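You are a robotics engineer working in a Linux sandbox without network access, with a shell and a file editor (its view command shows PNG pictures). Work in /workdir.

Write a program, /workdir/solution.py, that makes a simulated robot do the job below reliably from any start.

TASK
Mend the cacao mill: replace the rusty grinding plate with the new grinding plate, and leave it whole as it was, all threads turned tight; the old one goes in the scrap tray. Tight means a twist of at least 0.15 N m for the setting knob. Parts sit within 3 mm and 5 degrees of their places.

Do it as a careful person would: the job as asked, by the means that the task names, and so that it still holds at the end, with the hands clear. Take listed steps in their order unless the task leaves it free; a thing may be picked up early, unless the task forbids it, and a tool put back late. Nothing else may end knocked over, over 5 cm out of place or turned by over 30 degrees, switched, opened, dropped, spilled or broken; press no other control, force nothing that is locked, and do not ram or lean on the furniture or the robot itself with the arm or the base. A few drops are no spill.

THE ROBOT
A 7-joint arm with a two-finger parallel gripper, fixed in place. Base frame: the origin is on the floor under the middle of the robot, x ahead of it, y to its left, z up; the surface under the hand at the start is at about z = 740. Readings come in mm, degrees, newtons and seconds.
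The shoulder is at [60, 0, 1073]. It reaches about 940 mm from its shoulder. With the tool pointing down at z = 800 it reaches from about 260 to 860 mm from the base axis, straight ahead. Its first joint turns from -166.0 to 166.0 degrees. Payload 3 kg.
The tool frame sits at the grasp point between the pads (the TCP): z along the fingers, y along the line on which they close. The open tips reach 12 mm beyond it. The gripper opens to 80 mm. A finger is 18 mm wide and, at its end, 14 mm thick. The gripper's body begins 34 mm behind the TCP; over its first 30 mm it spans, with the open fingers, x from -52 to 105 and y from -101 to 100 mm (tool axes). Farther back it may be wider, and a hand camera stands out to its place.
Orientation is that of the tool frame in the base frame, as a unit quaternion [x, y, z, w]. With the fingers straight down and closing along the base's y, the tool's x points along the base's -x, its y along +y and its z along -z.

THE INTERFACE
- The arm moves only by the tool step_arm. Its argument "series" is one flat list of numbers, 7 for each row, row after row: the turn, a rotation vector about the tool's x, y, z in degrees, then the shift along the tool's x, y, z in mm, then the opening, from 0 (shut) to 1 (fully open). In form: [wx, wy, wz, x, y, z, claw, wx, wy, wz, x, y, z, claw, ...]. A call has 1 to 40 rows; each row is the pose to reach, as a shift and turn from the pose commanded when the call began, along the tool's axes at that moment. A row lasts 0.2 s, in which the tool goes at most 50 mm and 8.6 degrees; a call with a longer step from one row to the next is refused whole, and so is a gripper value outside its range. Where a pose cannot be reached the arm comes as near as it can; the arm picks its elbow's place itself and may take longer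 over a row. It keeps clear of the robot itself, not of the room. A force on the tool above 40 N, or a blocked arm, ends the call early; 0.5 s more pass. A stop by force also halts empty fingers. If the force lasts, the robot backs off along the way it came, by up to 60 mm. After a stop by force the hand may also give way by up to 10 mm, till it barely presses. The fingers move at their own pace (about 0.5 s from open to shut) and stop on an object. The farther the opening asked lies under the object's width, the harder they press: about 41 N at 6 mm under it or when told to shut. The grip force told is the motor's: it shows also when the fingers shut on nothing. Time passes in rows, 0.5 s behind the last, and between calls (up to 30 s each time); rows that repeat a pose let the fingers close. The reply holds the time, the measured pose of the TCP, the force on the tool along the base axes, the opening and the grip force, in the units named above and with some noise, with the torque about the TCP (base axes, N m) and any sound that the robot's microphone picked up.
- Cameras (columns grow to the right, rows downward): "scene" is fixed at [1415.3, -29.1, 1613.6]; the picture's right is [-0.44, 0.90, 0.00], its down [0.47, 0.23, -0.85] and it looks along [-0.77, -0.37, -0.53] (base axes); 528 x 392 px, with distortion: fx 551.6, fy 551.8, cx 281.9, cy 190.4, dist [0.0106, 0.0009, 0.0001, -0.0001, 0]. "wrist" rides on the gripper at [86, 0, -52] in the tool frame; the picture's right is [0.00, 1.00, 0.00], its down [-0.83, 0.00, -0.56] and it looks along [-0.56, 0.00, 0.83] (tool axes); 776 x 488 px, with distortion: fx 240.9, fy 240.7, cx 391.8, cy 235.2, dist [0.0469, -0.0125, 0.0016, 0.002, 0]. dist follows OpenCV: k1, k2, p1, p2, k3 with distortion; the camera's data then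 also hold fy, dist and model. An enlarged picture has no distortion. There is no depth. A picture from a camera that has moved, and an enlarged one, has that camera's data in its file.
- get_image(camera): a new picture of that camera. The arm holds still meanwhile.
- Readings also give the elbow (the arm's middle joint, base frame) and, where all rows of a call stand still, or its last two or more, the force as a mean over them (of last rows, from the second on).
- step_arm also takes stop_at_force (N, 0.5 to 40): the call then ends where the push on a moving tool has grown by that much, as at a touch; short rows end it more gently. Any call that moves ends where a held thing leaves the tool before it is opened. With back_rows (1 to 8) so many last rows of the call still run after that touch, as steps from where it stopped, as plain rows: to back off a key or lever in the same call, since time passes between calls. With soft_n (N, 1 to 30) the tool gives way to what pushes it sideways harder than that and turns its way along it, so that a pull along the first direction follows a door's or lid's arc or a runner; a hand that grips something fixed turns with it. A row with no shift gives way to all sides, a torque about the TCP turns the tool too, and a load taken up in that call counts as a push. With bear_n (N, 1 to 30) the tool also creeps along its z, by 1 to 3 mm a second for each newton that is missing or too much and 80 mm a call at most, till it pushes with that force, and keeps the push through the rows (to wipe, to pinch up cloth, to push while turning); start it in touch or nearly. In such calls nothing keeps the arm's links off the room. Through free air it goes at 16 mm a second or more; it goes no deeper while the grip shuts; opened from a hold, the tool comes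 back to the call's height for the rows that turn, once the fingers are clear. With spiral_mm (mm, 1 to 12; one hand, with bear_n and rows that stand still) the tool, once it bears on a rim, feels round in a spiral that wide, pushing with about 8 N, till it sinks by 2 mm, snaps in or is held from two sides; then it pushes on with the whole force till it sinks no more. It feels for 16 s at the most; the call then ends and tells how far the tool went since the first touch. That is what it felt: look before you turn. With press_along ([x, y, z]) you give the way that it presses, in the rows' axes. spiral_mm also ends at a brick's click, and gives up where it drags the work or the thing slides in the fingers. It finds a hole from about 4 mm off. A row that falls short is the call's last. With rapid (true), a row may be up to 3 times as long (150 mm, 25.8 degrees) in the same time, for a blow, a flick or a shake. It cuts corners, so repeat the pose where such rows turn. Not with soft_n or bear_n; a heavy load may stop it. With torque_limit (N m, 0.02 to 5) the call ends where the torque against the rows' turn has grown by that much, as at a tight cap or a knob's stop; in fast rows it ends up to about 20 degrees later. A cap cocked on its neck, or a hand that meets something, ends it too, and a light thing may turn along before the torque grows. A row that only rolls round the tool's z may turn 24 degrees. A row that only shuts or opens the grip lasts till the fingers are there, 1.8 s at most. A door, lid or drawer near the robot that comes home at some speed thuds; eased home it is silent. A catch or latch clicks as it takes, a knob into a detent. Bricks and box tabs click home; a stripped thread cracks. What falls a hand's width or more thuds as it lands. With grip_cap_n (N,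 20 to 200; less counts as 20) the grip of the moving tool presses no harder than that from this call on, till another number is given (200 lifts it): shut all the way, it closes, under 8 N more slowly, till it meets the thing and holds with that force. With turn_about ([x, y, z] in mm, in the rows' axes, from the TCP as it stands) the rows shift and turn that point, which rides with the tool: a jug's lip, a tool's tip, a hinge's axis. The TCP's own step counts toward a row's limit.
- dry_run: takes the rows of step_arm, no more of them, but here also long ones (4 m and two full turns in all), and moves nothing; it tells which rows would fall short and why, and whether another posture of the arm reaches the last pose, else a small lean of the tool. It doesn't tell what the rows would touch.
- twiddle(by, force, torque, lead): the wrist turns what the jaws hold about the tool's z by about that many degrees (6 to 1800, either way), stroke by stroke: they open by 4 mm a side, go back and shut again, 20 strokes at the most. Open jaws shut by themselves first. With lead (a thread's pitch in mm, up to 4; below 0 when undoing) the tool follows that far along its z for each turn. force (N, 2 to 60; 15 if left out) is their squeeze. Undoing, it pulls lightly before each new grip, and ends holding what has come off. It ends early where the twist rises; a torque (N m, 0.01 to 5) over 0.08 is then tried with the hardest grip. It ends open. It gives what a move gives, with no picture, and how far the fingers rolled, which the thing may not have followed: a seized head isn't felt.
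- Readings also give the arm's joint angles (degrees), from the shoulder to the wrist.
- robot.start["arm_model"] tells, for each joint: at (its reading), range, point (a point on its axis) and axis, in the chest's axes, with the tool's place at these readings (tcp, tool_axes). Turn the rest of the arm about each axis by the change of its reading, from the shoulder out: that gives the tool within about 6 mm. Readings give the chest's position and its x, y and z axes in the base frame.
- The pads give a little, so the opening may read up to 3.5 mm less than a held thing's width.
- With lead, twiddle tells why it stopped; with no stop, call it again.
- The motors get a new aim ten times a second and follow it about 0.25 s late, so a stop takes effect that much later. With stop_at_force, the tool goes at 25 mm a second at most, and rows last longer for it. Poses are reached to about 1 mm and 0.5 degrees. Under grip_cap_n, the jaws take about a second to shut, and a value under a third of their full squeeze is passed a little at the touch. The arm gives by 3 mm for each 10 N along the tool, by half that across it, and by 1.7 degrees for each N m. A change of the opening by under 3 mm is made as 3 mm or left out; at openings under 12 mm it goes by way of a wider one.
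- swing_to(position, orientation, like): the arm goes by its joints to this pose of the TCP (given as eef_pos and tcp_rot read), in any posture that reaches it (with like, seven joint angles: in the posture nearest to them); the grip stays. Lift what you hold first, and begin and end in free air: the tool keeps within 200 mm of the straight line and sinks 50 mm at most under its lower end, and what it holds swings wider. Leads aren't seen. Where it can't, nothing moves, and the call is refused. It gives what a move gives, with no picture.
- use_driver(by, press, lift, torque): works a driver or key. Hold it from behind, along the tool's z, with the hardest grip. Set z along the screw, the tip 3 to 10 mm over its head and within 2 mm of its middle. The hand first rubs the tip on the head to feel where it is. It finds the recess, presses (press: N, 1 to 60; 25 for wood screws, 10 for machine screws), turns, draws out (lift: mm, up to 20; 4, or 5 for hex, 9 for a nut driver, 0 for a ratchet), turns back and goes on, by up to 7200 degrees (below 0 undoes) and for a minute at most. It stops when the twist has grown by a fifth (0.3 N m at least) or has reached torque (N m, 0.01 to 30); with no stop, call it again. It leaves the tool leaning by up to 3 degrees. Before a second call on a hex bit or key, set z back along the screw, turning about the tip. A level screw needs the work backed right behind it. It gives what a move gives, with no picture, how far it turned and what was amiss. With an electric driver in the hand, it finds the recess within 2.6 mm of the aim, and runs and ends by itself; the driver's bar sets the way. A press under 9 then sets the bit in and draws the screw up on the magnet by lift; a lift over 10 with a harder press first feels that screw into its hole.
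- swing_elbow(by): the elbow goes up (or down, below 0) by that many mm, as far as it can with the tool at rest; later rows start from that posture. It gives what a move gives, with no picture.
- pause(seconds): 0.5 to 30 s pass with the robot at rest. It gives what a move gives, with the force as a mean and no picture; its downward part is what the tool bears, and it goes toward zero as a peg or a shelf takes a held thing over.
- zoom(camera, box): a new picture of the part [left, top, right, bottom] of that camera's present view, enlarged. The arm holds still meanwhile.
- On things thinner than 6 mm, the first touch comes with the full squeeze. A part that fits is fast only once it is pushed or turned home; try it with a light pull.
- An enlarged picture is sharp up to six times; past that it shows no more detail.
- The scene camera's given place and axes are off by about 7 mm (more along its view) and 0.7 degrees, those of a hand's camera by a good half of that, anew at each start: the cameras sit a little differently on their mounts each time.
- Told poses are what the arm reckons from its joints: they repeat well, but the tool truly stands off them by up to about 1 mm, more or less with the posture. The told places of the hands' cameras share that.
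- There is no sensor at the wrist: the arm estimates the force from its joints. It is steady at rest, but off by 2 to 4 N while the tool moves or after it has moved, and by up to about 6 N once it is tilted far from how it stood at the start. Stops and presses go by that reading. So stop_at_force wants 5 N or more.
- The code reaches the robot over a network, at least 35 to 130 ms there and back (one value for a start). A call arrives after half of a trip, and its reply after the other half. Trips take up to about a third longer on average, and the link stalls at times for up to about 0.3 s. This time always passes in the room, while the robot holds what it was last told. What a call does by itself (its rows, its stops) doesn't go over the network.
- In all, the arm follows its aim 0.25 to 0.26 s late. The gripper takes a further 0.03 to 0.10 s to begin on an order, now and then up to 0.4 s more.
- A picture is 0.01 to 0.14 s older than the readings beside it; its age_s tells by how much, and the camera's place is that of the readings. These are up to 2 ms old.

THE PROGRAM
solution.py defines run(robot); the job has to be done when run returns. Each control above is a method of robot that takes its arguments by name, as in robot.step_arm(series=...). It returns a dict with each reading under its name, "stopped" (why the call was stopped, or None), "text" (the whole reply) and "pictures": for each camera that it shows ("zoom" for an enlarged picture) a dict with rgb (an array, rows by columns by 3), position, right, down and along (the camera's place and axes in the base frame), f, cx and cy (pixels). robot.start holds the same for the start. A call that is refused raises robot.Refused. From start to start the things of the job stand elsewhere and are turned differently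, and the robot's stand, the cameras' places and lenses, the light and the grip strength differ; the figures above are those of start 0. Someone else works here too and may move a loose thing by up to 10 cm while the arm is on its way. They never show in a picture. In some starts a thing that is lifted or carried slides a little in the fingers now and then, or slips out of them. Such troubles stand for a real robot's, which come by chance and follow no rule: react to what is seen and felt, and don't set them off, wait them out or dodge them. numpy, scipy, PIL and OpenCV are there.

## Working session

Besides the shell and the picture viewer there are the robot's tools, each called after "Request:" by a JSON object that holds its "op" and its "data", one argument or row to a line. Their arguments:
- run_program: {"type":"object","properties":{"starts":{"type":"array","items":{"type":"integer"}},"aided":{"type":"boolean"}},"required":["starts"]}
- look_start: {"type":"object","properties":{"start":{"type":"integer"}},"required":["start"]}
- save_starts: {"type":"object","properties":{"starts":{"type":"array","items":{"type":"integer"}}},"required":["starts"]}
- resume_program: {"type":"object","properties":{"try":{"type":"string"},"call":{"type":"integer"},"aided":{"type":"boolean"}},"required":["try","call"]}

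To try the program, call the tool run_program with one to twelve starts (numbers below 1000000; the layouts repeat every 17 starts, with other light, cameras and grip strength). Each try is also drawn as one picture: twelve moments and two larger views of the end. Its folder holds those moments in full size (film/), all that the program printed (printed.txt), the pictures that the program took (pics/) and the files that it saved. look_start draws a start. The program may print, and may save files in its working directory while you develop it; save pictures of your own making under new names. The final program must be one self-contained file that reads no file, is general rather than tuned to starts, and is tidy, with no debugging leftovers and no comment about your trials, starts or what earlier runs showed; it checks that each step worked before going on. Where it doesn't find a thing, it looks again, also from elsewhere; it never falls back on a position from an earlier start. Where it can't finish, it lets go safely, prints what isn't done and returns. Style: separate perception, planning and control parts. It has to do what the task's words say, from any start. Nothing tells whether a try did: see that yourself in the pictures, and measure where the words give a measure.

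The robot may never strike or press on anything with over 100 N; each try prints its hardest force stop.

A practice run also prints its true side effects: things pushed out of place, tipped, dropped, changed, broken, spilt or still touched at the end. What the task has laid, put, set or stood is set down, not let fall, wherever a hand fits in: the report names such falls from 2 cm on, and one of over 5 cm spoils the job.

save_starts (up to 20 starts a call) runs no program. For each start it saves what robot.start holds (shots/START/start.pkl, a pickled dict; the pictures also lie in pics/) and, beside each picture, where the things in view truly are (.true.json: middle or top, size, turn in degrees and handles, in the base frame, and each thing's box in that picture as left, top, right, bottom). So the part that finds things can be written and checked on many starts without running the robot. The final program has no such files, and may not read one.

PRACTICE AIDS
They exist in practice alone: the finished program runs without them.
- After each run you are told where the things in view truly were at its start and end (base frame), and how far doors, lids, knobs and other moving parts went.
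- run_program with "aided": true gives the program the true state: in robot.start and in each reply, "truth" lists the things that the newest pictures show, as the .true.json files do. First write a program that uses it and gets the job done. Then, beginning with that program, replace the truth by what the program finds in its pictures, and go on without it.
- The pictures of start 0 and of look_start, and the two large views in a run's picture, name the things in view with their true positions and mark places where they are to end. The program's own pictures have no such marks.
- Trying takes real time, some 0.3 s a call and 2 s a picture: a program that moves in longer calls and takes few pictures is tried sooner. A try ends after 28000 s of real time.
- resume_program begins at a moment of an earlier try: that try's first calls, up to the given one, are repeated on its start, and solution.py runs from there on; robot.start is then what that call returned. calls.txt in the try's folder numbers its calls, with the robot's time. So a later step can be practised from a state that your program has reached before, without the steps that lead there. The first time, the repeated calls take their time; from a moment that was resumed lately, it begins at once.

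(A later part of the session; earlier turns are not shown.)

```bash
cd /workdir; cat dev/src/40_control.py dev/src/10_things.py
```

```text
# =================================================================================================
# Control
# =================================================================================================

class Arm:
    """Moves the tool and works the fingers, and keeps the newest readings."""

    TOUCH, BEARING = 5.0, 8.0       # forces

    def __init__(self, robot):
        self.robot = robot
        self.held = self.hold = None    # the part in the fingers, and its pose in the tool frame
        self.read(robot.start)
        self.aim, self.aim_opening = self.pose, FULL_OPENING    # what is commanded

    def read(self, reply):
        self.pose = Pose.of_tool(reply)
        self.joints = np.array(reply["joint angles"], float)
        self.force = np.array(reply.get("mean force") or reply["ft_force"], float)
        self.opening = reply["opening"]
        self.stopped = reply["stopped"]
        if self.held and self.opening < 0.6 * self.held.width:
            part, self.held, self.aim = self.held, None, self.pose
            raise Slipped(part, self.pose @ self.hold)

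    def follow(self, poses, **options):
        """Runs through the poses, one for a row.  Tells whether the last one was reached."""
        while poses:
            rows = self.rows(poses[:40])
            self.read(self.robot.step_arm(series=np.ravel(rows).tolist(), **options))
            self.aim, poses = poses[len(rows) - 1], poses[len(rows):]
            if self.stopped or self.aim.distance_to(self.pose) > 8:
                self.aim = self.pose
                return False
            # Rows count from the commanded pose, which is not told: in free air, the measured
            # one keeps the reckoning of it from drifting.
            if np.linalg.norm(self.force) < 7 and not options:
                self.aim = self.aim.toward(self.pose, 0.3)
        return True

    def rows(self, poses):
        """The rows for as many of the poses as one call can take."""
        back, claw, rows = self.aim.inverse(), np.clip(self.aim_opening / FULL_OPENING, 0, 1), []
        for pose in poses:
            change = back @ pose
            twist = Rotation.from_matrix(change.R).as_rotvec(degrees=True)
            if rows and np.linalg.norm(twist) > 120:
                break
            rows.append([*twist, *change.p, claw])
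        return rows

    def line(self, goal, step=12.0, **options):
        """A straight move, `step` mm for a row."""
        count = math.ceil(max(1, self.aim.distance_to(goal) / step, self.aim.angle_to(goal) / 5))
        poses = [self.aim.toward(goal, (k + 1) / count) for k in range(count)]
        return self.follow(poses + [goal], **options)

    def rise(self, by, step=12.0):
        self.line(self.aim.raised(by), step)

    def settle(self, goal):
        """Trims the aim till the measured pose is at the goal."""
        for _ in range(5):
            self.line(goal)
            if goal.distance_to(self.pose) < 0.45 and goal.angle_to(self.pose) < 0.3:
                break

    def feel(self, goal, step=2.0):
        """Moves toward the goal till something is in the way.  Tells whether it got there."""
        for _ in range(8):
            before = self.pose
            if self.line(goal, step, stop_at_force=self.TOUCH):
                return True
            if before.distance_to(self.pose) < 1.0:     # else the force reading may have wandered
                break
        return False

    def height_over(self, pose):
        return self.pose.p[2] - pose.p[2]

    def spiral(self, width):
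        """Presses straight down and feels round for a hole."""
        down = (self.aim.R.T @ -UP).tolist()
        self.follow([self.aim] * 10, bear_n=self.BEARING, spiral_mm=width, press_along=down)
        self.aim = self.pose

    def roll(self, by):
        """Turns the upright hand about its own axis, anticlockwise as seen from above."""
        count = math.ceil(abs(by) / 20) + 1
        poses = [self.aim.spun(-by * (k + 1) / count) for k in range(count)]
        self.follow(poses + poses[-1:])

    def swing_to(self, pose, joints):
        """Goes by the joints, through free air, to a pose in a given posture."""
        self.read(self.robot.swing_to(position=pose.p.tolist(), like=joints.tolist(),
                                      orientation=Rotation.from_matrix(pose.R).as_quat().tolist()))
        self.aim = self.pose
        if self.stopped or pose.distance_to(self.pose) > 20:
            raise Trouble(f"the arm did not swing round ({self.stopped or 'it fell short'})")

    def raise_elbow(self):
        with contextlib.suppress(self.robot.Refused):
            self.read(self.robot.swing_elbow(by=60))

    def jaws(self, opening):
        """Sets the fingers that wide, which lets go of what they held."""
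        self.held, self.aim_opening = None, opening
        self.follow([self.aim] * 4)

    def shut(self):
        self.jaws(0.0)

    def twiddle(self, **options):
        """Turns what is between the fingers, stroke by stroke.  Tells why it ended early."""
        reply = self.robot.twiddle(**options)
        self.read(reply)
        self.aim = self.pose
        self.aim_opening = 0.0 if reply["finger_force"] > 5 else self.opening
        return self.stopped or ""


# =================================================================================================
# The things of the job.  Each has its origin under its axis, and z up as it sits on the mill.
# =================================================================================================

CAMERA_AT = np.array([86.0, 0.0, -52.0])    # in the tool frame
FINGER_LENGTH = 34.0    # from the gripper's body to the grasp point
FULL_OPENING = 80.0
TRAY_OPENING = 66.0     # frees a plate, yet fits between the tray's walls
TABLE_Z, BOARD_THICKNESS, TRAY_FLOOR, STAND_DECK = 740.0, 12.0, 4.0, 11.0
SPINDLE_TOP, KNOB_THREAD, THREAD_PITCH = 156.0, 7.5, 1.25
UPRIGHT = 8.0       # the most that a part may tilt and still count as standing
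ANY_YAW = tuple(range(0, 360, 15))

# Hues: the logarithms of red and of blue over green.  DARK has that of lightness before them.
WOOD, GREEN, YELLOW, GREY = (0.17, -0.3), (-0.45, -0.25), (0.1, -0.9), (0.0, 0.03)
RED, RUST, COPPER, BRASS = (0.9, 0.05), (0.5, -0.2), (0.65, -0.5), (0.25, -0.7)
DARK = (2.7, 0.2, 0.0)


@dataclass(eq=False)
class Thing:
    """The shape and the looks of a thing, and how it is handled."""

    name: str
    solids: list
    edges: list                 # its outline in pictures
    marks: list                 # (hue, points that have it, points that don't)
    symmetry: float = 90.0      # the turn about z that leaves it the same; 0 for any
    seat: float = 0.0           # height of its origin on the mill, over the board
    grip_height: float = 0.0
    width: float = 0.0          # between the fingers
    grip_yaws: tuple = ()
    leans: tuple = (0,)         # of the hand that takes it; the first is the best
    handles: tuple = ()         # other places at which it can be taken, from any side
    balls: tuple = ()           # (x, y, z, radius) of balls that cover it
    footprint: tuple = ()       # (x, y, radius) of discs that cover what it stands on
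    tumbles: tuple = ((), ())   # the pitches and the rolls at which it may lie after a fall
    blobs: tuple = ()           # (hue, radius) of the patches that it shows however it lies

    def outline(self, eye):
        """Points and tangents of the edges; round bars show theirs where the sight grazes them."""
        rows = np.vstack(self.edges)
        rows = np.vstack([rows, rows[rows[:, 6] > 0] * [1, 1, 1, 1, 1, 1, -1]])
        points, tangents, radii = rows[:, :3], rows[:, 3:6], rows[:, 6:]
        aside = np.cross(tangents, eye - points)
        sine = np.clip(radii / (np.linalg.norm(aside, axis=1, keepdims=True) + 1e-6), -1, 1)
        toward = np.cross(unit(aside), tangents)
        return points + radii * (unit(aside) * np.sqrt(1 - sine ** 2) + toward * sine), tangents

    def placed(self, pose):
        return [solid.placed(pose) for solid in self.solids]

    def bottom(self, pose):
        """The height of its lowest point."""
        return (pose @ self.corners)[:, 2].min()

    def corners(self):
        return np.vstack([solid.corners() for solid in self.solids])

    @property
    def bounds(self):
        """The lowest and the highest corner of a box round it."""
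        return np.array([self.corners.min(axis=0), self.corners.max(axis=0)])

    @property
    def middle(self):
        return self.bounds.mean(axis=0)

    @property
    def opening(self):
        """How wide the fingers come at it."""
        return min(FULL_OPENING, self.width + 24)


def plate(name, hue, height):
    return Thing(
        name,
        solids=[Drum(27.9, 0, height - 0.1)],
        edges=[ring(27.9, 0), ring(27.9, height), sides(27.9, 1, 14), square(9.45, height, step=1)],
        marks=[(hue, dots(ring(18, height), ring(24, height)), dots(ring(42, 6)))],
        seat=46, grip_height=17, width=55.4, grip_yaws=ANY_YAW, leans=(-42,),
        balls=((17, 0, 8, 13), (-17, 0, 8, 13), (0, 17, 8, 13), (0, -17, 8, 13)),
        footprint=((0, 0, 28),), tumbles=(range(0, 76, 15), (0,)), blobs=((hue, 26),))


def leaflet_frame(half, low, high):
    """The edges of a rectangle on the leaflet's leaning face."""
    corners = [(-half, 0, low), (half, 0, low), (half, 0, high), (-half, 0, high)]
    return loop(LEAFLET_FACE @ corners, step=6)


LEAFLET_FACE = Pose(R=turn("x", 28))
LEAFLET = Thing(
    "leaflet",
    solids=[Box((-209, -12, 1), (209, -0.5, 299), LEAFLET_FACE),
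            Box((-209, -200, 0), (209, -70, 130))],
    edges=[leaflet_frame(210, 0, 300)],
    marks=[(GREY, dots(leaflet_frame(200, 10, 290), leaflet_frame(185, 20, 150), count=80),
            dots(leaflet_frame(228, -18, 318), count=40))],
    symmetry=360)

TRAY = Thing(
    "scrap tray",
    solids=[Box((57.2, -58, 0), (59.8, 58, 19.8), Pose(R=turn("z", side)))
            for side in range(0, 360, 90)],
    edges=[square(60, 20, step=3), square(57, 20, step=3), square(59, 0, step=3)],
    marks=[(YELLOW, dots(square(52, 8), square(30, 4), count=48), dots(square(76, 8), count=32))])

STAND = Thing(
    "mill's stand",
    solids=[Box((-70.4, -70.4, 4.2), (70.4, 70.4, 7.1), rounding=4.2),
            Drum(63.5, 0, 24.9, bore=60.3), Drum(24, 0, 46), Drum(3.8, 0, 155.3)],
    edges=[square(70.4, 4.2, 4.2, step=4), square(70.4, 7.1, 4.2, step=4),
           ring(63.5, 24.9, step=4), ring(60.3, 24.9, step=4),
           sides(4, 66, 140, step=3), ring(3, SPINDLE_TOP, step=1)],
    marks=[(GREEN, dots(square(66, 10), ring(50, 11), count=48), dots(square(90, 3), count=32))])

KNOB = Thing(
    "setting knob",
    solids=[Drum(13.9, 11.4, 22), Drum(12.9, 11.4, 23.9), Drum(12.7, 0, 2.85), Drum(8, 0, 11.4)],
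    edges=[ring(14.2, 11.4, step=1.2), ring(13, 24, step=1.2), sides(14.6, 12.4, 21, step=1),
           ring(13, 0, step=1.2), ring(12.7, 2.85, step=1.2)],
    marks=[(RED, dots(ring(5, 20), ring(9, 18)), dots(ring(28, 16)))],
    symmetry=0, seat=141, grip_height=21, width=28.3, grip_yaws=ANY_YAW,
    balls=((0, 0, 12, 17),), footprint=((0, 0, 15),),
    tumbles=(range(0, 181, 15), (0,)), blobs=((RED, 13), (BRASS, 13)))

CRANK = Thing(
    "crank",
    solids=[Box((-14.55, -14.55, 0.4), (14.55, 14.55, 14.8), rounding=0.4),
            Box((15, -7.9, 0), (87, 7.9, 5.1)), Drum(11.4, 8, 45, pose=Pose((82.1, 0, 0)))],
    edges=[square(14.55, 0.4, 0.4), square(14.55, 14.8, 0.4), square(8.66, 15.2),
           uprights(14.55, 1, 15, 0.4), sides(11.5, 16, 38, x=82.1),
           *(line((16, y, z), (84, y, z), step=2.5) for y in (-7.9, 7.9) for z in (0, 5.1))],
    marks=[(GREY, dots(square(12, 14), *(line((18, y, 5), (64, y, 5)) for y in (-3, 3)), count=32),
            dots(line((-20, -27, 5), (64, -20, 5)), line((-20, 27, 5), (64, 20, 5))))],
    symmetry=360, seat=125, grip_height=14, width=29.4, grip_yaws=(0, 180),
    handles=((82.1, 0, 30),),
    balls=((0, 0, 12, 20), (30, 0, 5, 10), (55, 0, 5, 10), (81, 0, 10, 15), (81, 0, 35, 15)),
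    footprint=((0, 0, 21), (42, 0, 14), (81, 0, 14)),
    tumbles=((-25, -8, 8, 25), range(-135, 136, 15)), blobs=((GREY, 14),))

# The runner is carried by its square end, with the hopper riding loose on its collar.
RUNNER = Thing(
    "runner",
    solids=[Drum(27.9, 0, 15.2), Drum(21, 16, 42), Drum(26, 36, 48, bore=20),
            Drum(29.2, 47, 55.8, bore=26.75), Drum(12, 0, 61.3),
            Box((-7, -7, 60), (7, 7, 73.8), rounding=1)],
    edges=[ring(27.9, 0), ring(27.9, 15.2), sides(27.9, 0, 15.2), ring(12.05, 61.3),
           square(7, 73.8, 1, step=1), ring(5, 74.8, step=1.2), uprights(7, 64, 74, 1)],
    marks=[(DARK, dots(ring(23, 56), ring(16, 56)), dots(ring(42, 56)))],
    seat=62, grip_height=76, width=15.7, grip_yaws=(0, 90, 180, 270), leans=(0, 10, -10, 18, -18),
    balls=tuple((x, y, z, 16) for x, y in ((16, 0), (-16, 0), (0, 16), (0, -16)) for z in (14, 42)),
    footprint=((0, 0, 30),), tumbles=(range(0, 41, 10), (0,)), blobs=((COPPER, 22),))

HOPPER = Thing(
    "hopper",
    solids=RUNNER.solids, edges=[ring(29.5, 55.85), ring(26.75, 55.85)], marks=RUNNER.marks,
    symmetry=0, grip_height=54, width=59, grip_yaws=ANY_YAW)
COCKED = [Pose(3 * heading(yaw) + 3 * UP, tipped(yaw, 9.5)) for yaw in range(0, 360, 45)]

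TOPPLED = Thing(
    "toppled hopper",
    solids=[Drum(22.6, 16, 44), Drum(25.5, 34, 44), Drum(29.2, 43, 55.8), Drum(22, 0, 12),
            Drum(10, 0, 66)],
    edges=[*HOPPER.edges, ring(23, 16), sides(23, 17, 26, step=1), sides(29.5, 44, 56, step=1),
           *(sides(23 + 0.38 * (z - 26), z - 1, z + 1) for z in range(27, 44, 2))],
    marks=[], symmetry=0, tumbles=(range(50, 131, 10), (0,)))

OLD_PLATE = plate("rusty plate", RUST, 15.4)
NEW_PLATE = plate("new plate", GREY, 14.85)
PLATES = (OLD_PLATE, NEW_PLATE)


class Bench:
    """Where the things are believed to be."""

    HOVER = 45.0

    def __init__(self):
        self.where = {}
        self.level = TABLE_Z + BOARD_THICKNESS      # the top of the work board
        self.board = None           # rows of (outward direction, offset) for the board's edges
        self.crank_turn = 0.0       # how the crank is to stand against the stand
        self.fallen = set()         # the parts that may be lying anyhow

    def note(self, thing, pose):
        """Takes a new sighting in; the stand carries its parts along."""
        if thing is STAND and STAND in self.where:
            motion = pose @ self.where[STAND].inverse()
            self.where.update({part: motion @ self.where[part] for part in self.mill})
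        self.where[thing] = pose
        if self.on_spindle(pose):
            self.fallen.discard(thing)

    def take(self, part):
        """Notes that a part has gone into the fingers."""
        del self.where[part]
        self.fallen.discard(part)

    @property
    def mill(self):
        """The stand and the parts that are on it."""
        return [thing for thing, pose in self.where.items() if self.on_spindle(pose)]

    @property
    def table(self):
        return Box((-2e3, -2e3, 0), (2e3, 2e3, self.level))

    def obstacles(self, ignore=()):
        return [solid for thing, pose in self.where.items() if thing not in ignore
                for solid in thing.placed(pose)]

    def margins(self, points):
        """How far inside each of the board's edges the points lie."""
        return -(points[..., :2] @ self.board[:, :2].T + self.board[:, 2])

    def on_spindle(self, pose):
        return apart(pose.p, self.where[STAND].p) < 10

    def covers(self, thing, point, half):
        """Whether a point lies over a square about a thing's axis."""
        return thing in self.where and np.abs(self.where[thing].inverse() @ point)[:2].max() < half

    def floor(self, point):
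        """The height of the top that lies under a point."""
        if self.covers(TRAY, point, 45):
            return self.level + TRAY_FLOOR
        if self.covers(STAND, point, 72):
            return self.level + STAND_DECK
        return self.level - BOARD_THICKNESS if self.margins(point).min() < 0 else self.level

    def seats(self, part):
        """The poses in which a part sits right on the mill."""
        stand = self.where[STAND]
        yaw = stand.yaw + self.crank_turn
        if part is CRANK and RUNNER in self.where:
            yaw += wrap(self.where[RUNNER].yaw - yaw, 90)
        yaws = [yaw] if part in (CRANK, RUNNER) else stand.yaw + np.arange(0, 360, 90)
        return [Pose.level(stand.p + part.seat * UP, yaw) for yaw in yaws]

    def is_seated(self, part):
        pose = self.where.get(part)
        if pose is None or pose.tilt >= UPRIGHT or not self.on_spindle(pose):
            return False
        return any(abs(pose.p[2] - seat.p[2]) < 2.5
                   and (not part.symmetry or abs(wrap(pose.yaw - seat.yaw)) < 4)
                   for seat in self.seats(part))

    def lies_in_tray(self, part):
        pose = self.where.get(part)
        return pose is not None and pose.tilt < UPRIGHT and self.covers(TRAY, pose.p, 45)

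    def is_toppled(self, part):
        """Whether it is the runner, lying on its side.  Its pose is then that of its hopper."""
        return part is RUNNER and self.where[part].tilt > 45

    def headroom(self, part, pose):
        """How far a part at this pose has to rise before it may move sideways."""
        if self.on_spindle(pose):
            return max(self.HOVER, self.level + SPINDLE_TOP + 12 - pose.p[2])
        return max(self.HOVER, part.bounds[1, 2] - part.grip_height + 25)

    def rests(self, thing, guess):
        """The poses in which a thing that shows about at `guess` can be standing."""
        def level(z):
            return Pose.level((*guess.p[:2], z), guess.yaw)

        if thing is STAND:
            return [guess]
        if self.on_spindle(guess):
            return [level(self.level + thing.seat + rise) for rise in (0, 7, 14, 21)]
        if thing is not TRAY and self.floor(guess.p) > self.level:
            return [level(self.floor(guess.p))]

        # On the board, beside it, or leaning on its edge.
        margins, radius = self.margins(guess.p), thing.bounds[1, 1]
        inside, outward = margins.min(), self.board[margins.argmin()]
        table, poses = self.level - BOARD_THICKNESS, []
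        if inside > -10:
            poses.append(level(self.level))
        if inside < 10 - radius:
            poses.append(level(table))
        if -radius - 10 < inside < 10 and radius > 20:
            sine = BOARD_THICKNESS / (radius + np.clip(-inside, 0, radius))
            tilt = tipped(azimuth(outward), math.degrees(math.asin(sine)))
            poses.append(Pose(level(table + radius * sine).p, tilt @ guess.R))
        return poses

    def tumbles(self, thing, point):
        """The poses in which a fallen thing can lie or lean, with its middle over a point."""
        floor, poses = self.floor(point), []
        for angles in itertools.product(range(0, 360, 10), *thing.tumbles):
            R = turn("ZYX", angles)
            pose = Pose(point - R @ thing.middle, R)
            poses.append(pose.raised(floor - thing.bottom(pose)))
        return poses
```

```bash
cd /workdir; ls runs/084_start643 runs/084_start644; cat runs/084_start643/printed.txt; echo ------; cat runs/084_start644/printed.txt; sed -n 100,135p runs/084_start644/calls.txt | cut -c1-260
```

```text
runs/084_start643:
calls.txt
film
film.png
pics
printed.txt
solution.py

runs/084_start644:
calls.txt
film
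film.png
pics
printed.txt
solution.py
Done: find the mill, the tray and the new plate
Done: unscrew the setting knob
Done: take off the crank
Done: take off the runner and hopper
Done: put the rusty plate in the scrap tray
Done: fit the new plate
Done: fit the runner and hopper
Done: fit the crank
Setback: the setting knob slipped out of the fingers
Setback: no free place for the setting knob
Setback: no free place for the setting knob
Setback: no free place for the setting knob
Setback: no free place for the setting knob
Setback: no free place for the setting knob
Setback: the setting knob needs a new grip
Done: screw the setting knob tight
Done: see that the rusty plate is still in the tray
------
Done: find the mill, the tray and the new plate
Setback: the setting knob slipped out of the fingers
Setback: no clear way to take the setting knob
Setback: no clear way to take the setting knob
Setback: no clear way to take the setting knob
Setback: no clear way to take the setting knob
Setback: no clear way to take the setting knob
Setback: no clear way to take the setting knob
Setback: no clear way to take the setting knob
Stopped: too many setbacks
Not done: unscrew the setting knob; take off the crank; take off the runner and hopper; put the rusty plate in the scrap tray; fit the new plate; fit the runner and hopper; fit the crank; screw the setting knob tight; see that the rusty plate is still in the tray
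100 305.6 s step_arm
101 307.2 s step_arm
102 307.2 s zoom
103 308.4 s step_arm
104 309.3 s step_arm
105 310.3 s step_arm
106 311.3 s step_arm
107 312.2 s step_arm
108 322.2 s twiddle
109 323.6 s step_arm
110 325.8 s step_arm
111 325.9 s zoom
112 328.4 s step_arm
113 330.2 s step_arm
114 331.2 s step_arm
115 331.2 s get_image
116 331.4 s zoom
117 331.6 s zoom
118 331.8 s zoom
119 332.0 s zoom
120 332.3 s zoom
121 339.9 s zoom
122 347.1 s zoom
123 354.9 s zoom
124 364.9 s step_arm
125 366.9 s step_arm
126 367.0 s get_image
127 367.2 s zoom
128 367.4 s zoom
129 367.7 s zoom
130 367.9 s zoom
131 368.2 s zoom
132 374.6 s zoom
133 382.2 s zoom
134 389.3 s zoom
135 401.4 s step_arm
```

```bash
cd /workdir; cat dev/src/20_perception.py
```

```text
# =================================================================================================
# Perception: things are spotted by their colours, and measured by laying their outlines on the
# edges in an enlarged picture.  A fit's `support` is the share of the outline that is borne out.
# =================================================================================================

class View:
    """A picture with its camera.  `mount` corrects the place that is told for the camera."""

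    def __init__(self, picture, mount=Pose(), near=(), cast=(0, 0)):
        axes = np.column_stack([picture["right"], picture["down"], picture["along"]])
        self.camera = Pose(picture["position"], Rotation.from_matrix(axes).as_matrix()) @ mount
        self.focal = np.array([picture["f"], picture.get("fy", picture["f"])])
        self.centre = np.array([picture["cx"], picture["cy"]])
        self.distortion = np.array(picture.get("dist", np.zeros(5)), float)
        self.rgb = picture["rgb"]
        self.size = np.array(self.rgb.shape[1::-1])
        self.near = list(near)      # solids of the hand that are in the way
        self.cast = cast            # the camera's tint, to be taken off the hues

    def pixels(self, local):
        """Where points, given in the camera's frame, appear."""
        x, y = np.moveaxis(local[..., :2] / np.maximum(local[..., 2:], 1e-3), -1, 0)
        k1, k2, p1, p2, _ = self.distortion
        r2 = np.minimum(x * x + y * y, 4.0)
        bulge = 1 + k1 * r2 + k2 * r2 * r2
        bent = [x * bulge + 2 * p1 * x * y + p2 * (r2 + 2 * x * x),
                y * bulge + 2 * p2 * x * y + p1 * (r2 + 2 * y * y)]
        return np.stack(bent, axis=-1) * self.focal + self.centre

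    def project(self, points):
        return self.pixels(self.camera.inverse() @ points)

    def holds(self, pixels, border=2):
        return ((pixels > border) & (pixels < self.size - 1 - border)).all(axis=-1)

    def hides(self, points, solids):
        """Which points have the hand or one of the solids between them and the camera."""
        sight = (self.camera.p - points)[:, None]
        by_point = points[:, None] + np.linspace(0, 14.5, 60)[:, None] ** 2 * unit(sight)
        by_camera = self.camera.p - np.linspace(0, 0.5, 25)[:, None] * sight
        hidden = np.zeros(len(points), bool)
        for solid in (*solids, *self.near):
            hidden[~hidden] = solid.distance(by_point[~hidden]).min(axis=1) < -0.05
        for solid in self.near:
            hidden[~hidden] = solid.distance(by_camera[~hidden]).min(axis=1) < 1.0
        return hidden

    def colours(self, points):
        """The tones at rows of points, and whether each point is in sight."""
        local = self.camera.inverse() @ points
        pixels = self.pixels(local)
        shown = self.holds(pixels) & (local[..., 2] > 25)
        shown &= self.sample(self.hand_mask, pixels) == 0
        return self.sample(self.tones, pixels) - np.float32([0, *self.cast]), shown

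    def share_seen(self, points, solids=()):
        _, shown = self.colours(points[None])
        return (shown[0] & ~self.hides(points, solids)).mean()

    def hue(self, points):
        """The usual hue at the points that are in sight."""
        tones, shown = self.colours(points[None])
        return np.median((tones[shown] if shown.any() else tones[0])[:, 1:], axis=0)

    def shows_wood(self, points, tolerance):
        """For rows of points: whether each one shows bare wood, and whether it is in sight."""
        tones, shown = self.colours(points)
        return shown & (np.linalg.norm(tones[..., 1:] - WOOD, axis=-1) < tolerance), shown

    @staticmethod
    def sample(image, pixels):
        pixels = pixels.astype(np.float32)
        return cv2.remap(image, pixels[..., 0], pixels[..., 1], cv2.INTER_LINEAR,
                         borderMode=cv2.BORDER_REPLICATE)

    def hand_mask(self):
        mask = np.zeros(self.rgb.shape[:2], np.uint8)
        for solid in self.near:
            local = self.camera.inverse() @ solid.corners()
            pixels = local[:, :2] / np.maximum(local[:, 2:], 3) * self.focal + self.centre
            cv2.fillConvexPoly(mask, cv2.convexHull(pixels.round().astype(np.int32)), 1)
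        return mask

    def tones(self):
        """Lightness and two hues, as logarithms, so that shade leaves the hues alone."""
        logs = cv2.GaussianBlur(np.log(self.rgb.astype(np.float32) + 15), (0, 0), 1.1)
        return logs @ np.float32([[1 / 3, 1, 0], [1 / 3, -1, -1], [1 / 3, 0, 1]])

    def slopes(self):
        """How the tones change along the picture's x and y."""
        weighted = self.tones * np.float32([1.0, 1.8, 1.5])
        return [cv2.Sobel(weighted, -1, *order, scale=1 / 8) for order in ((1, 0), (0, 1))]

    def edges_near(self, across, pixels):
        """A map of the edges that lie square to a direction, spread by so many pixels."""
        by_x, by_y = self.slopes
        cos, sin, _ = np.float32(heading(across))
        rise = np.linalg.norm(by_x * cos + by_y * sin, axis=-1)
        along = np.linalg.norm(by_y * cos - by_x * sin, axis=-1)
        strength = np.maximum(rise - 1.5 * along - 0.008, 0)
        strength = cv2.GaussianBlur(strength / (strength + 0.02), (0, 0), 1.0)
        strength = cv2.dilate(strength, np.ones((round(1.5 * pixels),) * 2))
        return cv2.GaussianBlur(strength, (0, 0), pixels / 2)


class Trace:
    """The picture's edges that run beside the expected outline of a thing."""

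    PEAKS = 5       # the edges that are kept for each point of the outline

    def __init__(self, view, thing, local, others, reach):
        """`local` is the thing's pose in the camera's frame; `reach` how far to look, in mm."""
        pose = view.camera @ local
        points, tangents = thing.outline(local.inverse().p)
        seen = view.holds(view.pixels(local @ points)) & ((local @ points)[:, 2] > 25)
        seen[seen] = ~view.hides(pose @ points[seen], [*thing.placed(pose), *others])
        self.view, self.points, tangents = view, points[seen], tangents[seen]
        self.base = view.pixels(local @ self.points)
        along = unit(view.pixels(local @ (self.points + 0.1 * tangents)) - self.base)
        self.normals = along[:, ::-1] * [1, -1]
        self.scale = view.focal[0] / (local @ self.points)[:, 2]     # pixels for a mm
        self.peaks = self.strengths = np.zeros((0, self.PEAKS))
        if reach and seen.any():
            self.find_peaks(along, reach)

    def find_peaks(self, along, reach):
        half = math.ceil(reach * self.scale.max()) + 5
        steps = np.arange(-half, half + 1.0)
        across = self.base[:, None] + steps[:, None] * self.normals[:, None]
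        by_x, by_y = (sum(self.view.sample(slope, across + side * along[:, None])
                          for side in (-2, 0, 2)) / 3 for slope in self.view.slopes)
        rise, skew = (np.linalg.norm(by_x * way[:, None, :1] + by_y * way[:, None, 1:], axis=-1)
                      for way in (self.normals, along))
        sharp = rise - cv2.morphologyEx(rise, cv2.MORPH_OPEN, np.ones((1, 11), np.uint8))
        left, middle, right = rise[:, :-2], rise[:, 1:-1], rise[:, 2:]
        is_peak = (middle > left) & (middle >= right)
        strength = np.maximum(sharp - skew - 0.004, 0)[:, 1:-1] * is_peak
        place = steps[1:-1] + 0.5 * (right - left) / np.maximum(2 * middle - left - right, 1e-6)
        strongest = np.argsort(-strength, axis=1)[:, :self.PEAKS]
        strength = np.take_along_axis(strength, strongest, axis=1)
        self.peaks = np.take_along_axis(place, strongest, axis=1) / self.scale[:, None]
        self.strengths = strength / (strength + 0.02)

    def offsets(self, local):
        """How far each outline point moves across the outline, in mm, for another pose."""
        moved = self.view.pixels(local @ self.points) - self.base
        return (moved * self.normals).sum(axis=1) / self.scale


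class Fit:
    """Finds the unknowns that lay the outlines of things on the edges in the pictures.

    A sighting is (view, thing, other solids, place), where place(unknowns) gives the thing's
    pose in the camera's frame.  `spread` tells how large each unknown may be.  With `reach`, the
    edges are first searched that far from the outline.
    """

    def __init__(self, sightings, spread, first=None, reach=None):
        self.sightings, self.spread = sightings, np.maximum(spread, 0.01)
        self.unknowns = np.zeros(len(spread)) if first is None else np.array(first, float)
        self.support = 0.0
        if reach and self.trace(reach):
            self.search(reach)
        for width in (0.9, 0.4):
            if self.trace(4 * width + 1):
                change, self.support = self.refine(np.zeros(len(spread)), (1.5 * width, width))
                self.unknowns = self.unknowns + change

    def trace(self, reach):
        """Gathers the edges near the outlines as they lie now.  Tells whether there are enough."""
        traces, slopes = [], []
        for view, thing, others, place in self.sightings:
            trace = Trace(view, thing, place(self.unknowns), others, reach)
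            traces.append(trace)
            slopes.append(np.column_stack([trace.offsets(place(self.unknowns + step)) / 0.05
                                           for step in 0.05 * np.eye(len(self.spread))]))
        self.slopes = np.vstack(slopes)
        self.peaks = np.vstack([trace.peaks for trace in traces])
        self.strengths = np.vstack([trace.strengths for trace in traces])
        self.pixel = np.concatenate([1 / trace.scale for trace in traces])[:, None]
        return len(self.peaks) >= 20

    def agreement(self, changes, width):
        """For each change, outline point and peak: how well the peak agrees, and its miss."""
        miss = self.peaks - (changes @ self.slopes.T)[..., None]
        variance = width ** 2 + 0.5 * self.pixel ** 2
        return self.strengths * np.exp(-0.5 * miss ** 2 / variance), miss

    def search(self, reach):
        """Tries changes all over the spread, and follows the best few home."""
        changes = np.random.default_rng(0).uniform(-1, 1, (1500, len(self.spread))) * self.spread
        changes[:300] *= np.linspace(0, 1, 300)[:, None]
        width = max(0.6, reach / 10)
        scores = np.concatenate([self.agreement(part, width)[0].max(axis=2).mean(axis=1)
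                                 for part in np.split(changes, 15)])
        change, _ = best(self.refine(changes[k], (width, 0.7 * width, 0.5))
                         for k in np.argsort(-scores)[:12])
        self.unknowns = self.unknowns + change

    def refine(self, change, widths):
        """Improves a change by robust least squares.  Gives it with its support."""
        prior = np.diag(1 / self.spread ** 2)
        for width in np.repeat(widths, 4):
            agreement, miss = self.agreement(change, width)
            shares = agreement ** 2
            pull = (shares * miss).sum(axis=1) / (shares.sum(axis=1) + 1e-12)
            variance = width ** 2 + self.pixel[:, 0] ** 2
            weighted = self.slopes.T * agreement.max(axis=1) * 0.3 / variance
            change = change + np.linalg.solve(weighted @ self.slopes + prior,
                                              weighted @ pull - prior @ (self.unknowns + change))
        return change, float(self.agreement(change, 0.45)[0].max(axis=1).mean())


def best(findings):
    """Of (finding, score) pairs, the one that scores highest."""
    return max(findings, key=lambda finding: finding[1], default=(None, 0.0))


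def fit_pose(view, thing, pose, spread, others, reach=None):
    back = view.camera.inverse()
    return Fit([(view, thing, others, lambda x: back @ pose.nudged(x))], spread, reach=reach)


def refit(view, thing, pose, spread, others=(), reach=None):
    """The pose near `pose` that suits the picture best, with its support."""
    fit = fit_pose(view, thing, pose, spread, others, reach)
    return pose.nudged(fit.unknowns), fit.support


def refit_loosely(view, thing, pose, others):
    """Like refit, for a thing that may be off and tilted any way."""
    return refit(view, thing, pose, (8, 8, 8, 7, 7, 7 if thing.symmetry else 0), others, reach=9)


def best_turn(view, thing, poses, others):
    """Like refit, for a thing that may be turned any way about its axis from any of the poses."""
    spread, findings = (1, 1, 1, 0, 3 if thing is CRANK else 0, 8), []
    for pose, yaw in itertools.product(poses, np.arange(0, thing.symmetry, 10)):
        turned = pose.spun(wrap(yaw, thing.symmetry))
        fit = fit_pose(view, thing, turned, spread, others)
        evidence = (fit.support - 0.3) * math.sqrt(len(fit.peaks))
        findings.append(((turned.nudged(fit.unknowns), fit.support), evidence))
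    return best(findings)[0]


def rummage(view, thing, poses, others):
    """Like refit, for a thing that lies near any of many poses and is mostly in sight."""
    middle, back = poses[0] @ thing.middle, view.camera.inverse()
    sketch = replace(thing, edges=[edge[::2] for edge in thing.edges])
    shifts = grid(np.zeros(3), 12 + 0.4 * np.ptp(thing.bounds[:, 0]), 2.5)
    offsets = view.project(middle + shifts) - view.project(middle)
    scale = view.focal[0] / (back @ middle)[2]
    maps = np.array([view.edges_near(15 * k, 2 * scale) for k in range(12)])
    tries = []
    for pose in poses:
        trace = Trace(view, sketch, back @ pose, (), reach=0)
        ways = np.round(np.degrees(np.arctan2(*trace.normals.T[::-1])) / 15).astype(int) % 12
        x, y = np.clip(trace.base + offsets[:, None], 0, view.size - 1).astype(int).T
        scores = (maps[ways[:, None], y, x] - 0.2).sum(axis=0) / math.sqrt(len(x) + 20)
        tries.append((scores.max(), pose.shifted(shifts[scores.argmax()])))
    tries.sort(key=lambda attempt: -attempt[0])
    likely = [pose for _, pose in tries[:200] if looks_right(view, thing, pose)][:16]
    outline = dots(*thing.edges, count=60)
    return best((pose, support * min(1, 0.25 + view.share_seen(pose @ outline, others)))
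                for pose, support in (refit_loosely(view, thing, pose, others) for pose in likely))


def looks_right(view, thing, pose):
    """Whether the colours bear a pose out: a plate's face, the hopper's wall, the knob's ends."""
    if thing in PLATES:
        _, face, _ = thing.marks[0]
        is_rusty = view.hue(pose @ face)[0] > 0.15
        return is_rusty == (thing is OLD_PLATE)
    if thing in (RUNNER, TOPPLED) and pose.tilt > 30:
        return view.hue(pose @ dots(ring(28, 50)))[0] > COPPER[0] / 3
    facing = pose.R[:, 2] @ unit(view.camera.p - pose.p)
    if thing is KNOB and abs(facing) > 0.5:
        end = pose @ dots(ring(9, KNOB.bounds[1, 2] if facing > 0 else 0))
        is_brass = view.hue(end)[1] < BRASS[1] / 2
        return is_brass == (facing < 0)
    return True


def likeness(view, marks, centres, yaw):
    """How well the colours suit the marks, for a level thing at each of the centres."""
    total = np.zeros(len(centres))
    for hue, inside, outside in marks:
        points = np.vstack([inside, outside]) @ turn("z", -yaw)
        tones, shown = view.colours(centres[:, None] + points)
        off = np.linalg.norm(tones[..., -len(hue):] - hue, axis=-1)
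        off = np.where(shown, off, np.median(off, axis=1, keepdims=True))
        has = np.sort(off[:, :len(inside)])[:, len(inside) // 4:]
        lacks = np.sort(off[:, len(inside):])[:, :len(outside) * 3 // 4]
        total += (lacks.mean(axis=1) - has.mean(axis=1)) * (shown.mean(axis=1) > 0.5)
    return total


def spot(view, marks, centres, yaws=(0,), count=4, allowed=lambda centres, yaw: True):
    """The likeliest level poses among the centres and yaws, each with its likeness."""
    centres = centres[view.holds(view.project(centres), -60)]
    if len(centres) == 0:
        return []
    scores = np.array([likeness(view, marks, centres, yaw) * allowed(centres, yaw) for yaw in yaws])
    turns, scores = scores.argmax(axis=0), scores.max(axis=0)
    found = []
    while len(found) < count and scores.max() > 0:
        k = int(scores.argmax())
        found.append((Pose.level(centres[k], yaws[turns[k]]), float(scores[k])))
        scores[np.linalg.norm(centres - centres[k], axis=1) < 25] = 0
    return found


def blob(hue, radius):
    """The marks of a round patch."""
    return [(hue, dots(ring(0.35 * radius, 12, step=1), ring(0.7 * radius, 12, step=1)),
             dots(ring(radius + 16, 12)))]


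def spot_mill(view, centres, least=0.45):
    """The rough pose of the whole mill, by its green stand and red knob; or None."""
    lift = KNOB.seat * UP
    marks = STAND.marks + [(hue, has + lift, lacks + lift) for hue, has, lacks in KNOB.marks]
    pose, score = best(spot(view, marks, centres, range(0, 90, 10), count=1))
    return pose if score > least else None


def spot_crank_turn(view, mill):
    """Roughly how the crank on the mill is turned against the stand."""
    hubs = grid(mill.p + CRANK.seat * UP, 10, 5)
    crank, _ = best(spot(view, CRANK.marks, hubs, range(0, 360, 5)))
    return crank.yaw - mill.yaw if crank else 0.0


def spot_leaflet(view, mill, before=None):
    """The pose of the leaflet that stands facing the mill; or None."""
    def faces_mill(centres, yaw):
        across, ahead, _ = ((mill.p - centres) @ turn("z", yaw)).T
        return (ahead > 100) & (np.abs(across) < 300)

    def fitted(guess):
        pose, support = refit(view, LEAFLET, guess, (30, 30, 1, 2, 0, 10), reach=45)
        return pose, support * view.share_seen(pose @ dots(*LEAFLET.edges, count=100))

    centres = grid(mill.p - BOARD_THICKNESS * UP, 480, 15)
    spotted = spot(view, LEAFLET.marks, centres, range(0, 360, 10), allowed=faces_mill)
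    guesses = [guess for guess, _ in spotted]
    if before:
        guesses.append(Pose.level(before.p, before.yaw))
    pose, support = best(map(fitted, guesses))
    return pose if support > 0.35 else None


def colour_cast(view, mill):
    """The camera's tint, from the wood round the mill."""
    return view.hue(mill @ dots(square(95, 0), count=60)) + view.cast - WOOD


def board_edges(views, mill):
    """The edges of the rectangle of bare wood that the mill stands on.

    The views vote, since the crank's wooden handle covers another spot in each of them.
    """
    ticks = np.arange(-600, 601, 4)
    points = mill @ np.dstack([*np.meshgrid(ticks, ticks), np.zeros((len(ticks),) * 2)])
    votes, voters = np.sum([view.shows_wood(points, 0.07) for view in views], axis=0)
    wood = cv2.morphologyEx(np.uint8(votes > voters / 3), cv2.MORPH_OPEN, np.ones((5, 5), np.uint8))
    _, patches = cv2.connectedComponents(wood)
    beside = patches[(patches > 0) & (np.linalg.norm(points - mill.p, axis=-1) < 150)]
    if len(beside) == 0:
        raise Trouble("the work board is not in sight")
    patch = np.float32(points[patches == np.bincount(beside).argmax()][:, :2])
    return ConvexHull(cv2.boxPoints(cv2.minAreaRect(patch))).equations


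def fit_mount(views, mill, others):
    """The hand camera's true mount, the stand's pose and their support, from views all round."""
    rows, shifts = [], []
    for view in views:
        pose, support = refit(view, STAND, mill, (14, 14, 14, 0, 0, 3), others, reach=20)
        rows.append(support ** 2 * np.c_[-view.camera.R, np.eye(3)[:, :2]])
        shifts.append(support ** 2 * (pose.p - mill.p))
    rough = np.linalg.lstsq(np.vstack(rows), np.concatenate(shifts), rcond=None)[0]
    mill = mill.shifted([*rough[3:], 0])

    def stand(x):
        return mill.nudged([*x[6:9], 0, 0, x[9]])

    def sighting(view):
        return view, STAND, others, lambda x: view.camera.nudged(x[:6]).inverse() @ stand(x)

    fit = Fit([sighting(view) for view in views], spread=[5, 5, 5, 0.6, 0.6, 0.6, 10, 10, 1, 3],
              first=[*rough[:3]] + [0] * 7)
    return Pose().nudged(fit.unknowns[:6]), stand(fit.unknowns), fit.support


def hand_solids(tool, opening):
    """The fingers and the gripper's body, as far as they block the hand camera's sight."""
    solids = [Box((-30, -101, -100), (22, 101, -33), tool)]
    for side in (-1, 1):
        finger = tool @ Pose((0, side * opening / 2, 0), np.diag([1, side, 1]))
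        solids += [Box((-10, -1, -12), (11, 16, 13), finger),
                   Box((-12, 5, -22), (12, 28, 0), finger),
                   Box((-12, 14, -40), (14, 45, -15), finger)]
    return solids


class Eyes:
    """Takes pictures and finds things in them."""

    FAIRLY_SURE, SURE, VERY_SURE = 0.35, 0.45, 0.55     # supports

    def __init__(self, robot, arm, bench):
        self.robot, self.arm, self.bench = robot, arm, bench
        self.lens = View(robot.start["pictures"]["wrist"])
        self.told = arm.pose.inverse() @ self.lens.camera   # the hand's camera in the tool frame
        self.mount, self.cast = Pose(), (0, 0)

    def view(self, picture, with_load=True):
        arm = self.arm
        near = hand_solids(arm.pose, arm.opening)
        if arm.held and with_load:
            near += arm.held.placed(arm.pose @ arm.hold)
        return View(picture, self.mount, near, self.cast)

    def scene(self):
        return View(self.robot.get_image(camera="scene")["pictures"]["scene"])

    def wide(self):
        return self.view(self.robot.get_image(camera="wrist")["pictures"]["wrist"])

    def close(self, thing, pose, slack, any_turn=False):
        """An enlarged picture of the thing at the pose, with `slack` mm to spare round it."""
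        low, high = thing.bounds + [[-slack], [slack]]
        if any_turn:
            low, high = np.r_[-high[0], -high[0], low[2]], np.r_[high[0], high[0], high[2]]
        corners = Box(low, high, pose).corners()
        camera, size = self.arm.pose @ self.told @ self.mount, self.lens.size
        pixels = np.clip(self.lens.pixels(camera.inverse() @ corners), 0, size)
        half = size / 2 * np.clip((np.ptp(pixels, axis=0) / size).max() * 0.9, 1 / 6, 0.98)
        middle = np.clip((pixels.min(axis=0) + pixels.max(axis=0)) / 2, half, size - half)
        box = [int(side) for side in (*(middle - half), *(middle + half))]
        picture = self.robot.zoom(camera="wrist", box=box)["pictures"]["zoom"]
        return self.view(picture, with_load=thing is not self.arm.held)

    def measure(self, thing, guesses, slack, any_turn=False, least=SURE):
        """The thing's pose, if it is within about `slack` mm of one of the guesses; else None."""
        view = self.close(thing, guesses[0], slack, any_turn)
        others = self.bench.obstacles(ignore=(RUNNER if thing is HOPPER else thing,))
        findings = []
        for guess in guesses:
            rock = 5 if guess.tilt > UPRIGHT else 0
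            rise = 4 if rock or len(guesses) > 1 else 1
            spread = (slack, slack, 0 if thing is STAND else rise,
                      rock, 4 if thing is CRANK else rock, 7 if thing.symmetry else 0)
            findings.append(refit(view, thing, guess, spread, others, reach=1.6 * slack))
        pose, support = best(findings)
        if any_turn and thing in (*PLATES, RUNNER, CRANK):
            threaded = guesses if len(guesses) > 1 and self.bench.on_spindle(guesses[0]) else []
            pose, support = best_turn(view, thing, [pose, *threaded], others)
        if thing in (TRAY, STAND):
            least = self.FAIRLY_SURE
        return pose if support > least and looks_right(view, thing, pose) else None

    def measure_fallen(self, part, guess, any_way=False):
        """The pose of a fallen part that lies about as guessed, or any way round there; or None."""
        bench, view = self.bench, self.close(part, guess, 30 if any_way else 10, any_way)
        others = bench.obstacles(ignore=(part,))
        if any_way:
            pose, support = best(rummage(view, shape, bench.tumbles(shape, guess.p), others)
                                 for shape in ((RUNNER, TOPPLED) if part is RUNNER else (part,)))
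        else:
            shape = TOPPLED if bench.is_toppled(part) else part
            pose, support = refit_loosely(view, shape, guess, others)
        least = self.VERY_SURE if any_way else self.SURE
        if support < least or not looks_right(view, part, pose):
            return None

        # The knob's outline tells its distance poorly, but it has to lie on something.
        sight = unit(pose.p - view.camera.p)
        slide = (bench.floor(pose @ part.middle) - part.bottom(pose)) / min(sight[2], -0.1)
        return pose.shifted(slide * sight) if part is KNOB and abs(slide) < 9 else pose

    def note(self, thing, pose):
        """Notes the thing's pose, if one was found.  Tells whether it was."""
        if pose:
            self.bench.note(thing, pose)
        return pose is not None

    def confirm(self, thing, slack=6, any_turn=False):
        """Measures a thing where it is believed to be.  Tells whether it is there."""
        guess = self.bench.where[thing]
        if thing in self.bench.fallen:
            return self.note(thing, self.measure_fallen(thing, guess))
        return self.note(thing, self.measure(thing, [guess], slack, any_turn))

    def search(self, thing, near, radius):
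        """Looks for a thing on the spindle and round `near`.  Tells whether it is found."""
        bench, view = self.bench, self.wide()
        shows_turn, fallen = thing in (STAND, TRAY, CRANK), thing in bench.fallen
        step = max(5, radius / 70, thing.bounds[1, 1] / 8)
        centres = grid(np.r_[near[:2], bench.level], radius, step)
        centres = centres[bench.margins(centres).min(axis=1) > -120]
        others = bench.obstacles(ignore=bench.mill if thing is STAND else (thing,))

        def likely(marks, yaws=(0,)):
            return [guess for guess, _ in spot(view, marks, centres, yaws, count=12)
                    if not view.hides(guess.p[None] + 15 * UP, others)[0]]

        guesses = likely(thing.marks, range(0, int(thing.symmetry), 10) if shows_turn else (0,))[:4]
        before = bench.where.get(thing, Pose())
        if thing.seat and apart(before.p, bench.where[STAND].p) < 60:
            guesses.insert(0, Pose.level(bench.where[STAND].p, before.yaw))
        elif thing in (STAND, TRAY) and thing in bench.where:
            guesses.insert(0, before)
        for guess in guesses:
            turned = wrap(guess.yaw - before.yaw, thing.symmetry) if shows_turn else 0
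            rests = bench.rests(thing, Pose.level(guess.p, before.yaw + turned))
            least = self.VERY_SURE if fallen and not bench.on_spindle(guess) else self.SURE
            pose = self.measure(thing, rests, 12, any_turn=True, least=least)
            if pose and view.holds(view.project(pose @ thing.middle), 20):
                return self.note(thing, pose)
        return fallen and any(self.note(thing, self.measure_fallen(thing, guess, any_way=True))
                              for patch in thing.blobs for guess in likely(blob(*patch))[:2])

    def hopper(self, about):
        """The hopper's pose, straight or cocked on the runner's collar; or None."""
        return self.measure(HOPPER, [about] + [about @ cocked for cocked in COCKED], 4)

    def held_part(self):
        """How the held part sits in the fingers now, or None if that can't be made out."""
        part, hold = self.arm.held, self.arm.hold
        view = self.close(part, self.arm.pose @ hold, 8)
        back, others = (self.told @ self.mount).inverse(), self.bench.obstacles()

        def slid(x):
            return Pose().nudged((*x[:3], 0, x[3], 0)) @ hold.spun(x[4])

        def fitted(pitch):
            spread = (6, 1.5, 6, pitch, 3 if part in PLATES else 0)
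            return Fit([(view, part, others, lambda x: back @ slid(x))], spread, reach=12)

        straight, pitched = fitted(0), fitted(14)
        fit = pitched if pitched.support > straight.support + 0.04 else straight
        centred = fit.unknowns * (1, 0, 1, 1, 1)    # the fingers keep it in their middle
        return slid(centred) if fit.support > self.SURE else None

    def is_bare(self, part, pose):
        """Whether the board is free where the part is to stand."""
        bench, view = self.bench, self.wide()
        points = np.vstack([grid(pose @ (x, y, 0), radius + 15, 5)
                            for x, y, radius in part.footprint])
        wood, shown = view.shows_wood(points[None], 0.15)
        shown &= ~view.hides(points, bench.obstacles()) & (bench.margins(points).min(axis=-1) > 6)
        return (shown & ~wood).sum() <= 0.1 * shown.sum()
```

```bash
cd /workdir; ls runs/084_start643/pics | tail -90 | tr '\n' ' '; echo; wc -l runs/084_start643/calls.txt; ls dev; cat dev/build.sh
```

```text
411_wrist.json 411_wrist.png 414_wrist.json 414_wrist.png 416_wrist.json 416_wrist.png 418_wrist.json 418_wrist.png 420_wrist.json 420_wrist.png 423_wrist.json 423_wrist.png 424_zoom.json 424_zoom.png 431_wrist.json 431_wrist.png 432_zoom.json 432_zoom.png 433_zoom.json 433_zoom.png 434_zoom.json 434_zoom.png 435_zoom.json 435_zoom.png 436_zoom.json 436_zoom.png 439_wrist.json 439_wrist.png 440_zoom.json 440_zoom.png 441_zoom.json 441_zoom.png 442_zoom.json 442_zoom.png 443_zoom.json 443_zoom.png 444_zoom.json 444_zoom.png 447_zoom.json 447_zoom.png 454_zoom.json 454_zoom.png 459_wrist.json 459_wrist.png 460_zoom.json 460_zoom.png 466_wrist.json 466_wrist.png 467_zoom.json 467_zoom.png 469_zoom.json 469_zoom.png 475_zoom.json 475_zoom.png 477_wrist.json 477_wrist.png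 478_zoom.json 478_zoom.png 484_zoom.json 484_zoom.png 486_zoom.json 486_zoom.png 495_zoom.json 495_zoom.png 500_zoom.json 500_zoom.png 502_zoom.json 502_zoom.png 503_zoom.json 503_zoom.png 514_zoom.json 514_zoom.png 526_zoom.json 526_zoom.png 533_zoom.json 533_zoom.png 545_zoom.json 545_zoom.png 554_zoom.json 554_zoom.png 566_zoom.json 566_zoom.png 577_zoom.json 577_zoom.png 586_zoom.json 586_zoom.png 588_zoom.json 588_zoom.png 589_zoom.json 589_zoom.png 
548 runs/084_start643/calls.txt
LT.pkl
base.py
brief.py
build.sh
build_aided.sh
bundle.py
cal.pkl
cal2.pkl
creep.py
ed.py
firstroute.py
hook.py
hook_pinch.py
hop.py
hopoff.py
hopoff2.py
inject.py
last.sh
logs.py
margin.py
mkleaf.py
mock.py
mockall.sh
mont.py
moves.py
ov.py
parktest.py
pv.py
replay.py
shp.py
solution_065.py
solution_073.py
src
src_052
src_054
src_061
src_063
src_070
src_073
src_082
src_before_tumble
src_tumble0
starts.py
stub.py
t213.py
tfall.py
tleaf.py
tprof.py
tr.py
zs.py
cd /workdir; cat dev/src/*.py > solution.py; [ "$1" = dev ] && cat dev/hook.py >> solution.py; python -c "import solution" ; rm -f trace.txt; wc -l solution.py
```

```bash
cd /workdir; ls runs/084_start643/pics | grep png | awk -F_ '$1>=345 && $1<=480' | tr '\n' ' '; cat dev/mont.py; echo; ls runs/084_start644/pics | grep png | awk -F_ '$1>=100 && $1<=160' | tr '\n' ' '
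```

```text
346_zoom.png 354_zoom.png 358_wrist.png 359_zoom.png 360_zoom.png 361_zoom.png 362_zoom.png 363_zoom.png 366_zoom.png 374_zoom.png 376_wrist.png 378_wrist.png 380_wrist.png 382_wrist.png 385_wrist.png 388_wrist.png 390_wrist.png 392_wrist.png 395_wrist.png 397_wrist.png 399_wrist.png 401_wrist.png 404_wrist.png 407_wrist.png 409_wrist.png 411_wrist.png 414_wrist.png 416_wrist.png 418_wrist.png 420_wrist.png 423_wrist.png 424_zoom.png 431_wrist.png 432_zoom.png 433_zoom.png 434_zoom.png 435_zoom.png 436_zoom.png 439_wrist.png 440_zoom.png 441_zoom.png 442_zoom.png 443_zoom.png 444_zoom.png 447_zoom.png 454_zoom.png 459_wrist.png 460_zoom.png 466_wrist.png 467_zoom.png 469_zoom.png 475_zoom.png 477_wrist.png 478_zoom.png import sys
from PIL import Image, ImageDraw
out=sys.argv[1]; cols=int(sys.argv[2]); sc=float(sys.argv[3]); ims=[Image.open(f).convert('RGB') for f in sys.argv[4:]]
ims=[i.resize((int(i.width*sc),int(i.height*sc)),Image.LANCZOS) for i in ims]
w=max(i.width for i in ims); h=max(i.height for i in ims)
M=Image.new('RGB',(w*cols,h*((len(ims)+cols-1)//cols)))
for k,i in enumerate(ims):
    M.paste(i,((k%cols)*w,(k//cols)*h)); ImageDraw.Draw(M).text(((k%cols)*w+3,(k//cols)*h+3),sys.argv[4+k].split('/')[-1],fill=(255,0,255))
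M.save(out)

102_zoom.png 110_zoom.png 122_zoom.png 132_zoom.png 136_wrist.png 137_zoom.png 138_zoom.png 139_zoom.png 140_zoom.png 141_zoom.png 142_zoom.png 144_zoom.png 145_zoom.png 149_wrist.png 150_zoom.png 151_zoom.png 152_zoom.png 153_zoom.png 154_zoom.png 155_zoom.png 156_zoom.png 157_zoom.png 160_wrist.png 
```

```bash
cd /workdir; P=runs/084_start643/pics; python dev/mont.py /tmp/m1.png 3 0.66 $P/346_zoom.png $P/354_zoom.png $P/358_wrist.png $P/363_zoom.png $P/366_zoom.png $P/374_zoom.png $P/376_wrist.png $P/378_wrist.png $P/380_wrist.png $P/382_wrist.png $P/420_wrist.png $P/423_wrist.png
P=runs/084_start644/pics; python dev/mont.py /tmp/m2.png 3 0.66 $P/110_zoom.png $P/122_zoom.png $P/132_zoom.png $P/136_wrist.png $P/149_wrist.png $P/160_wrist.png
```

```text
(no output)
```

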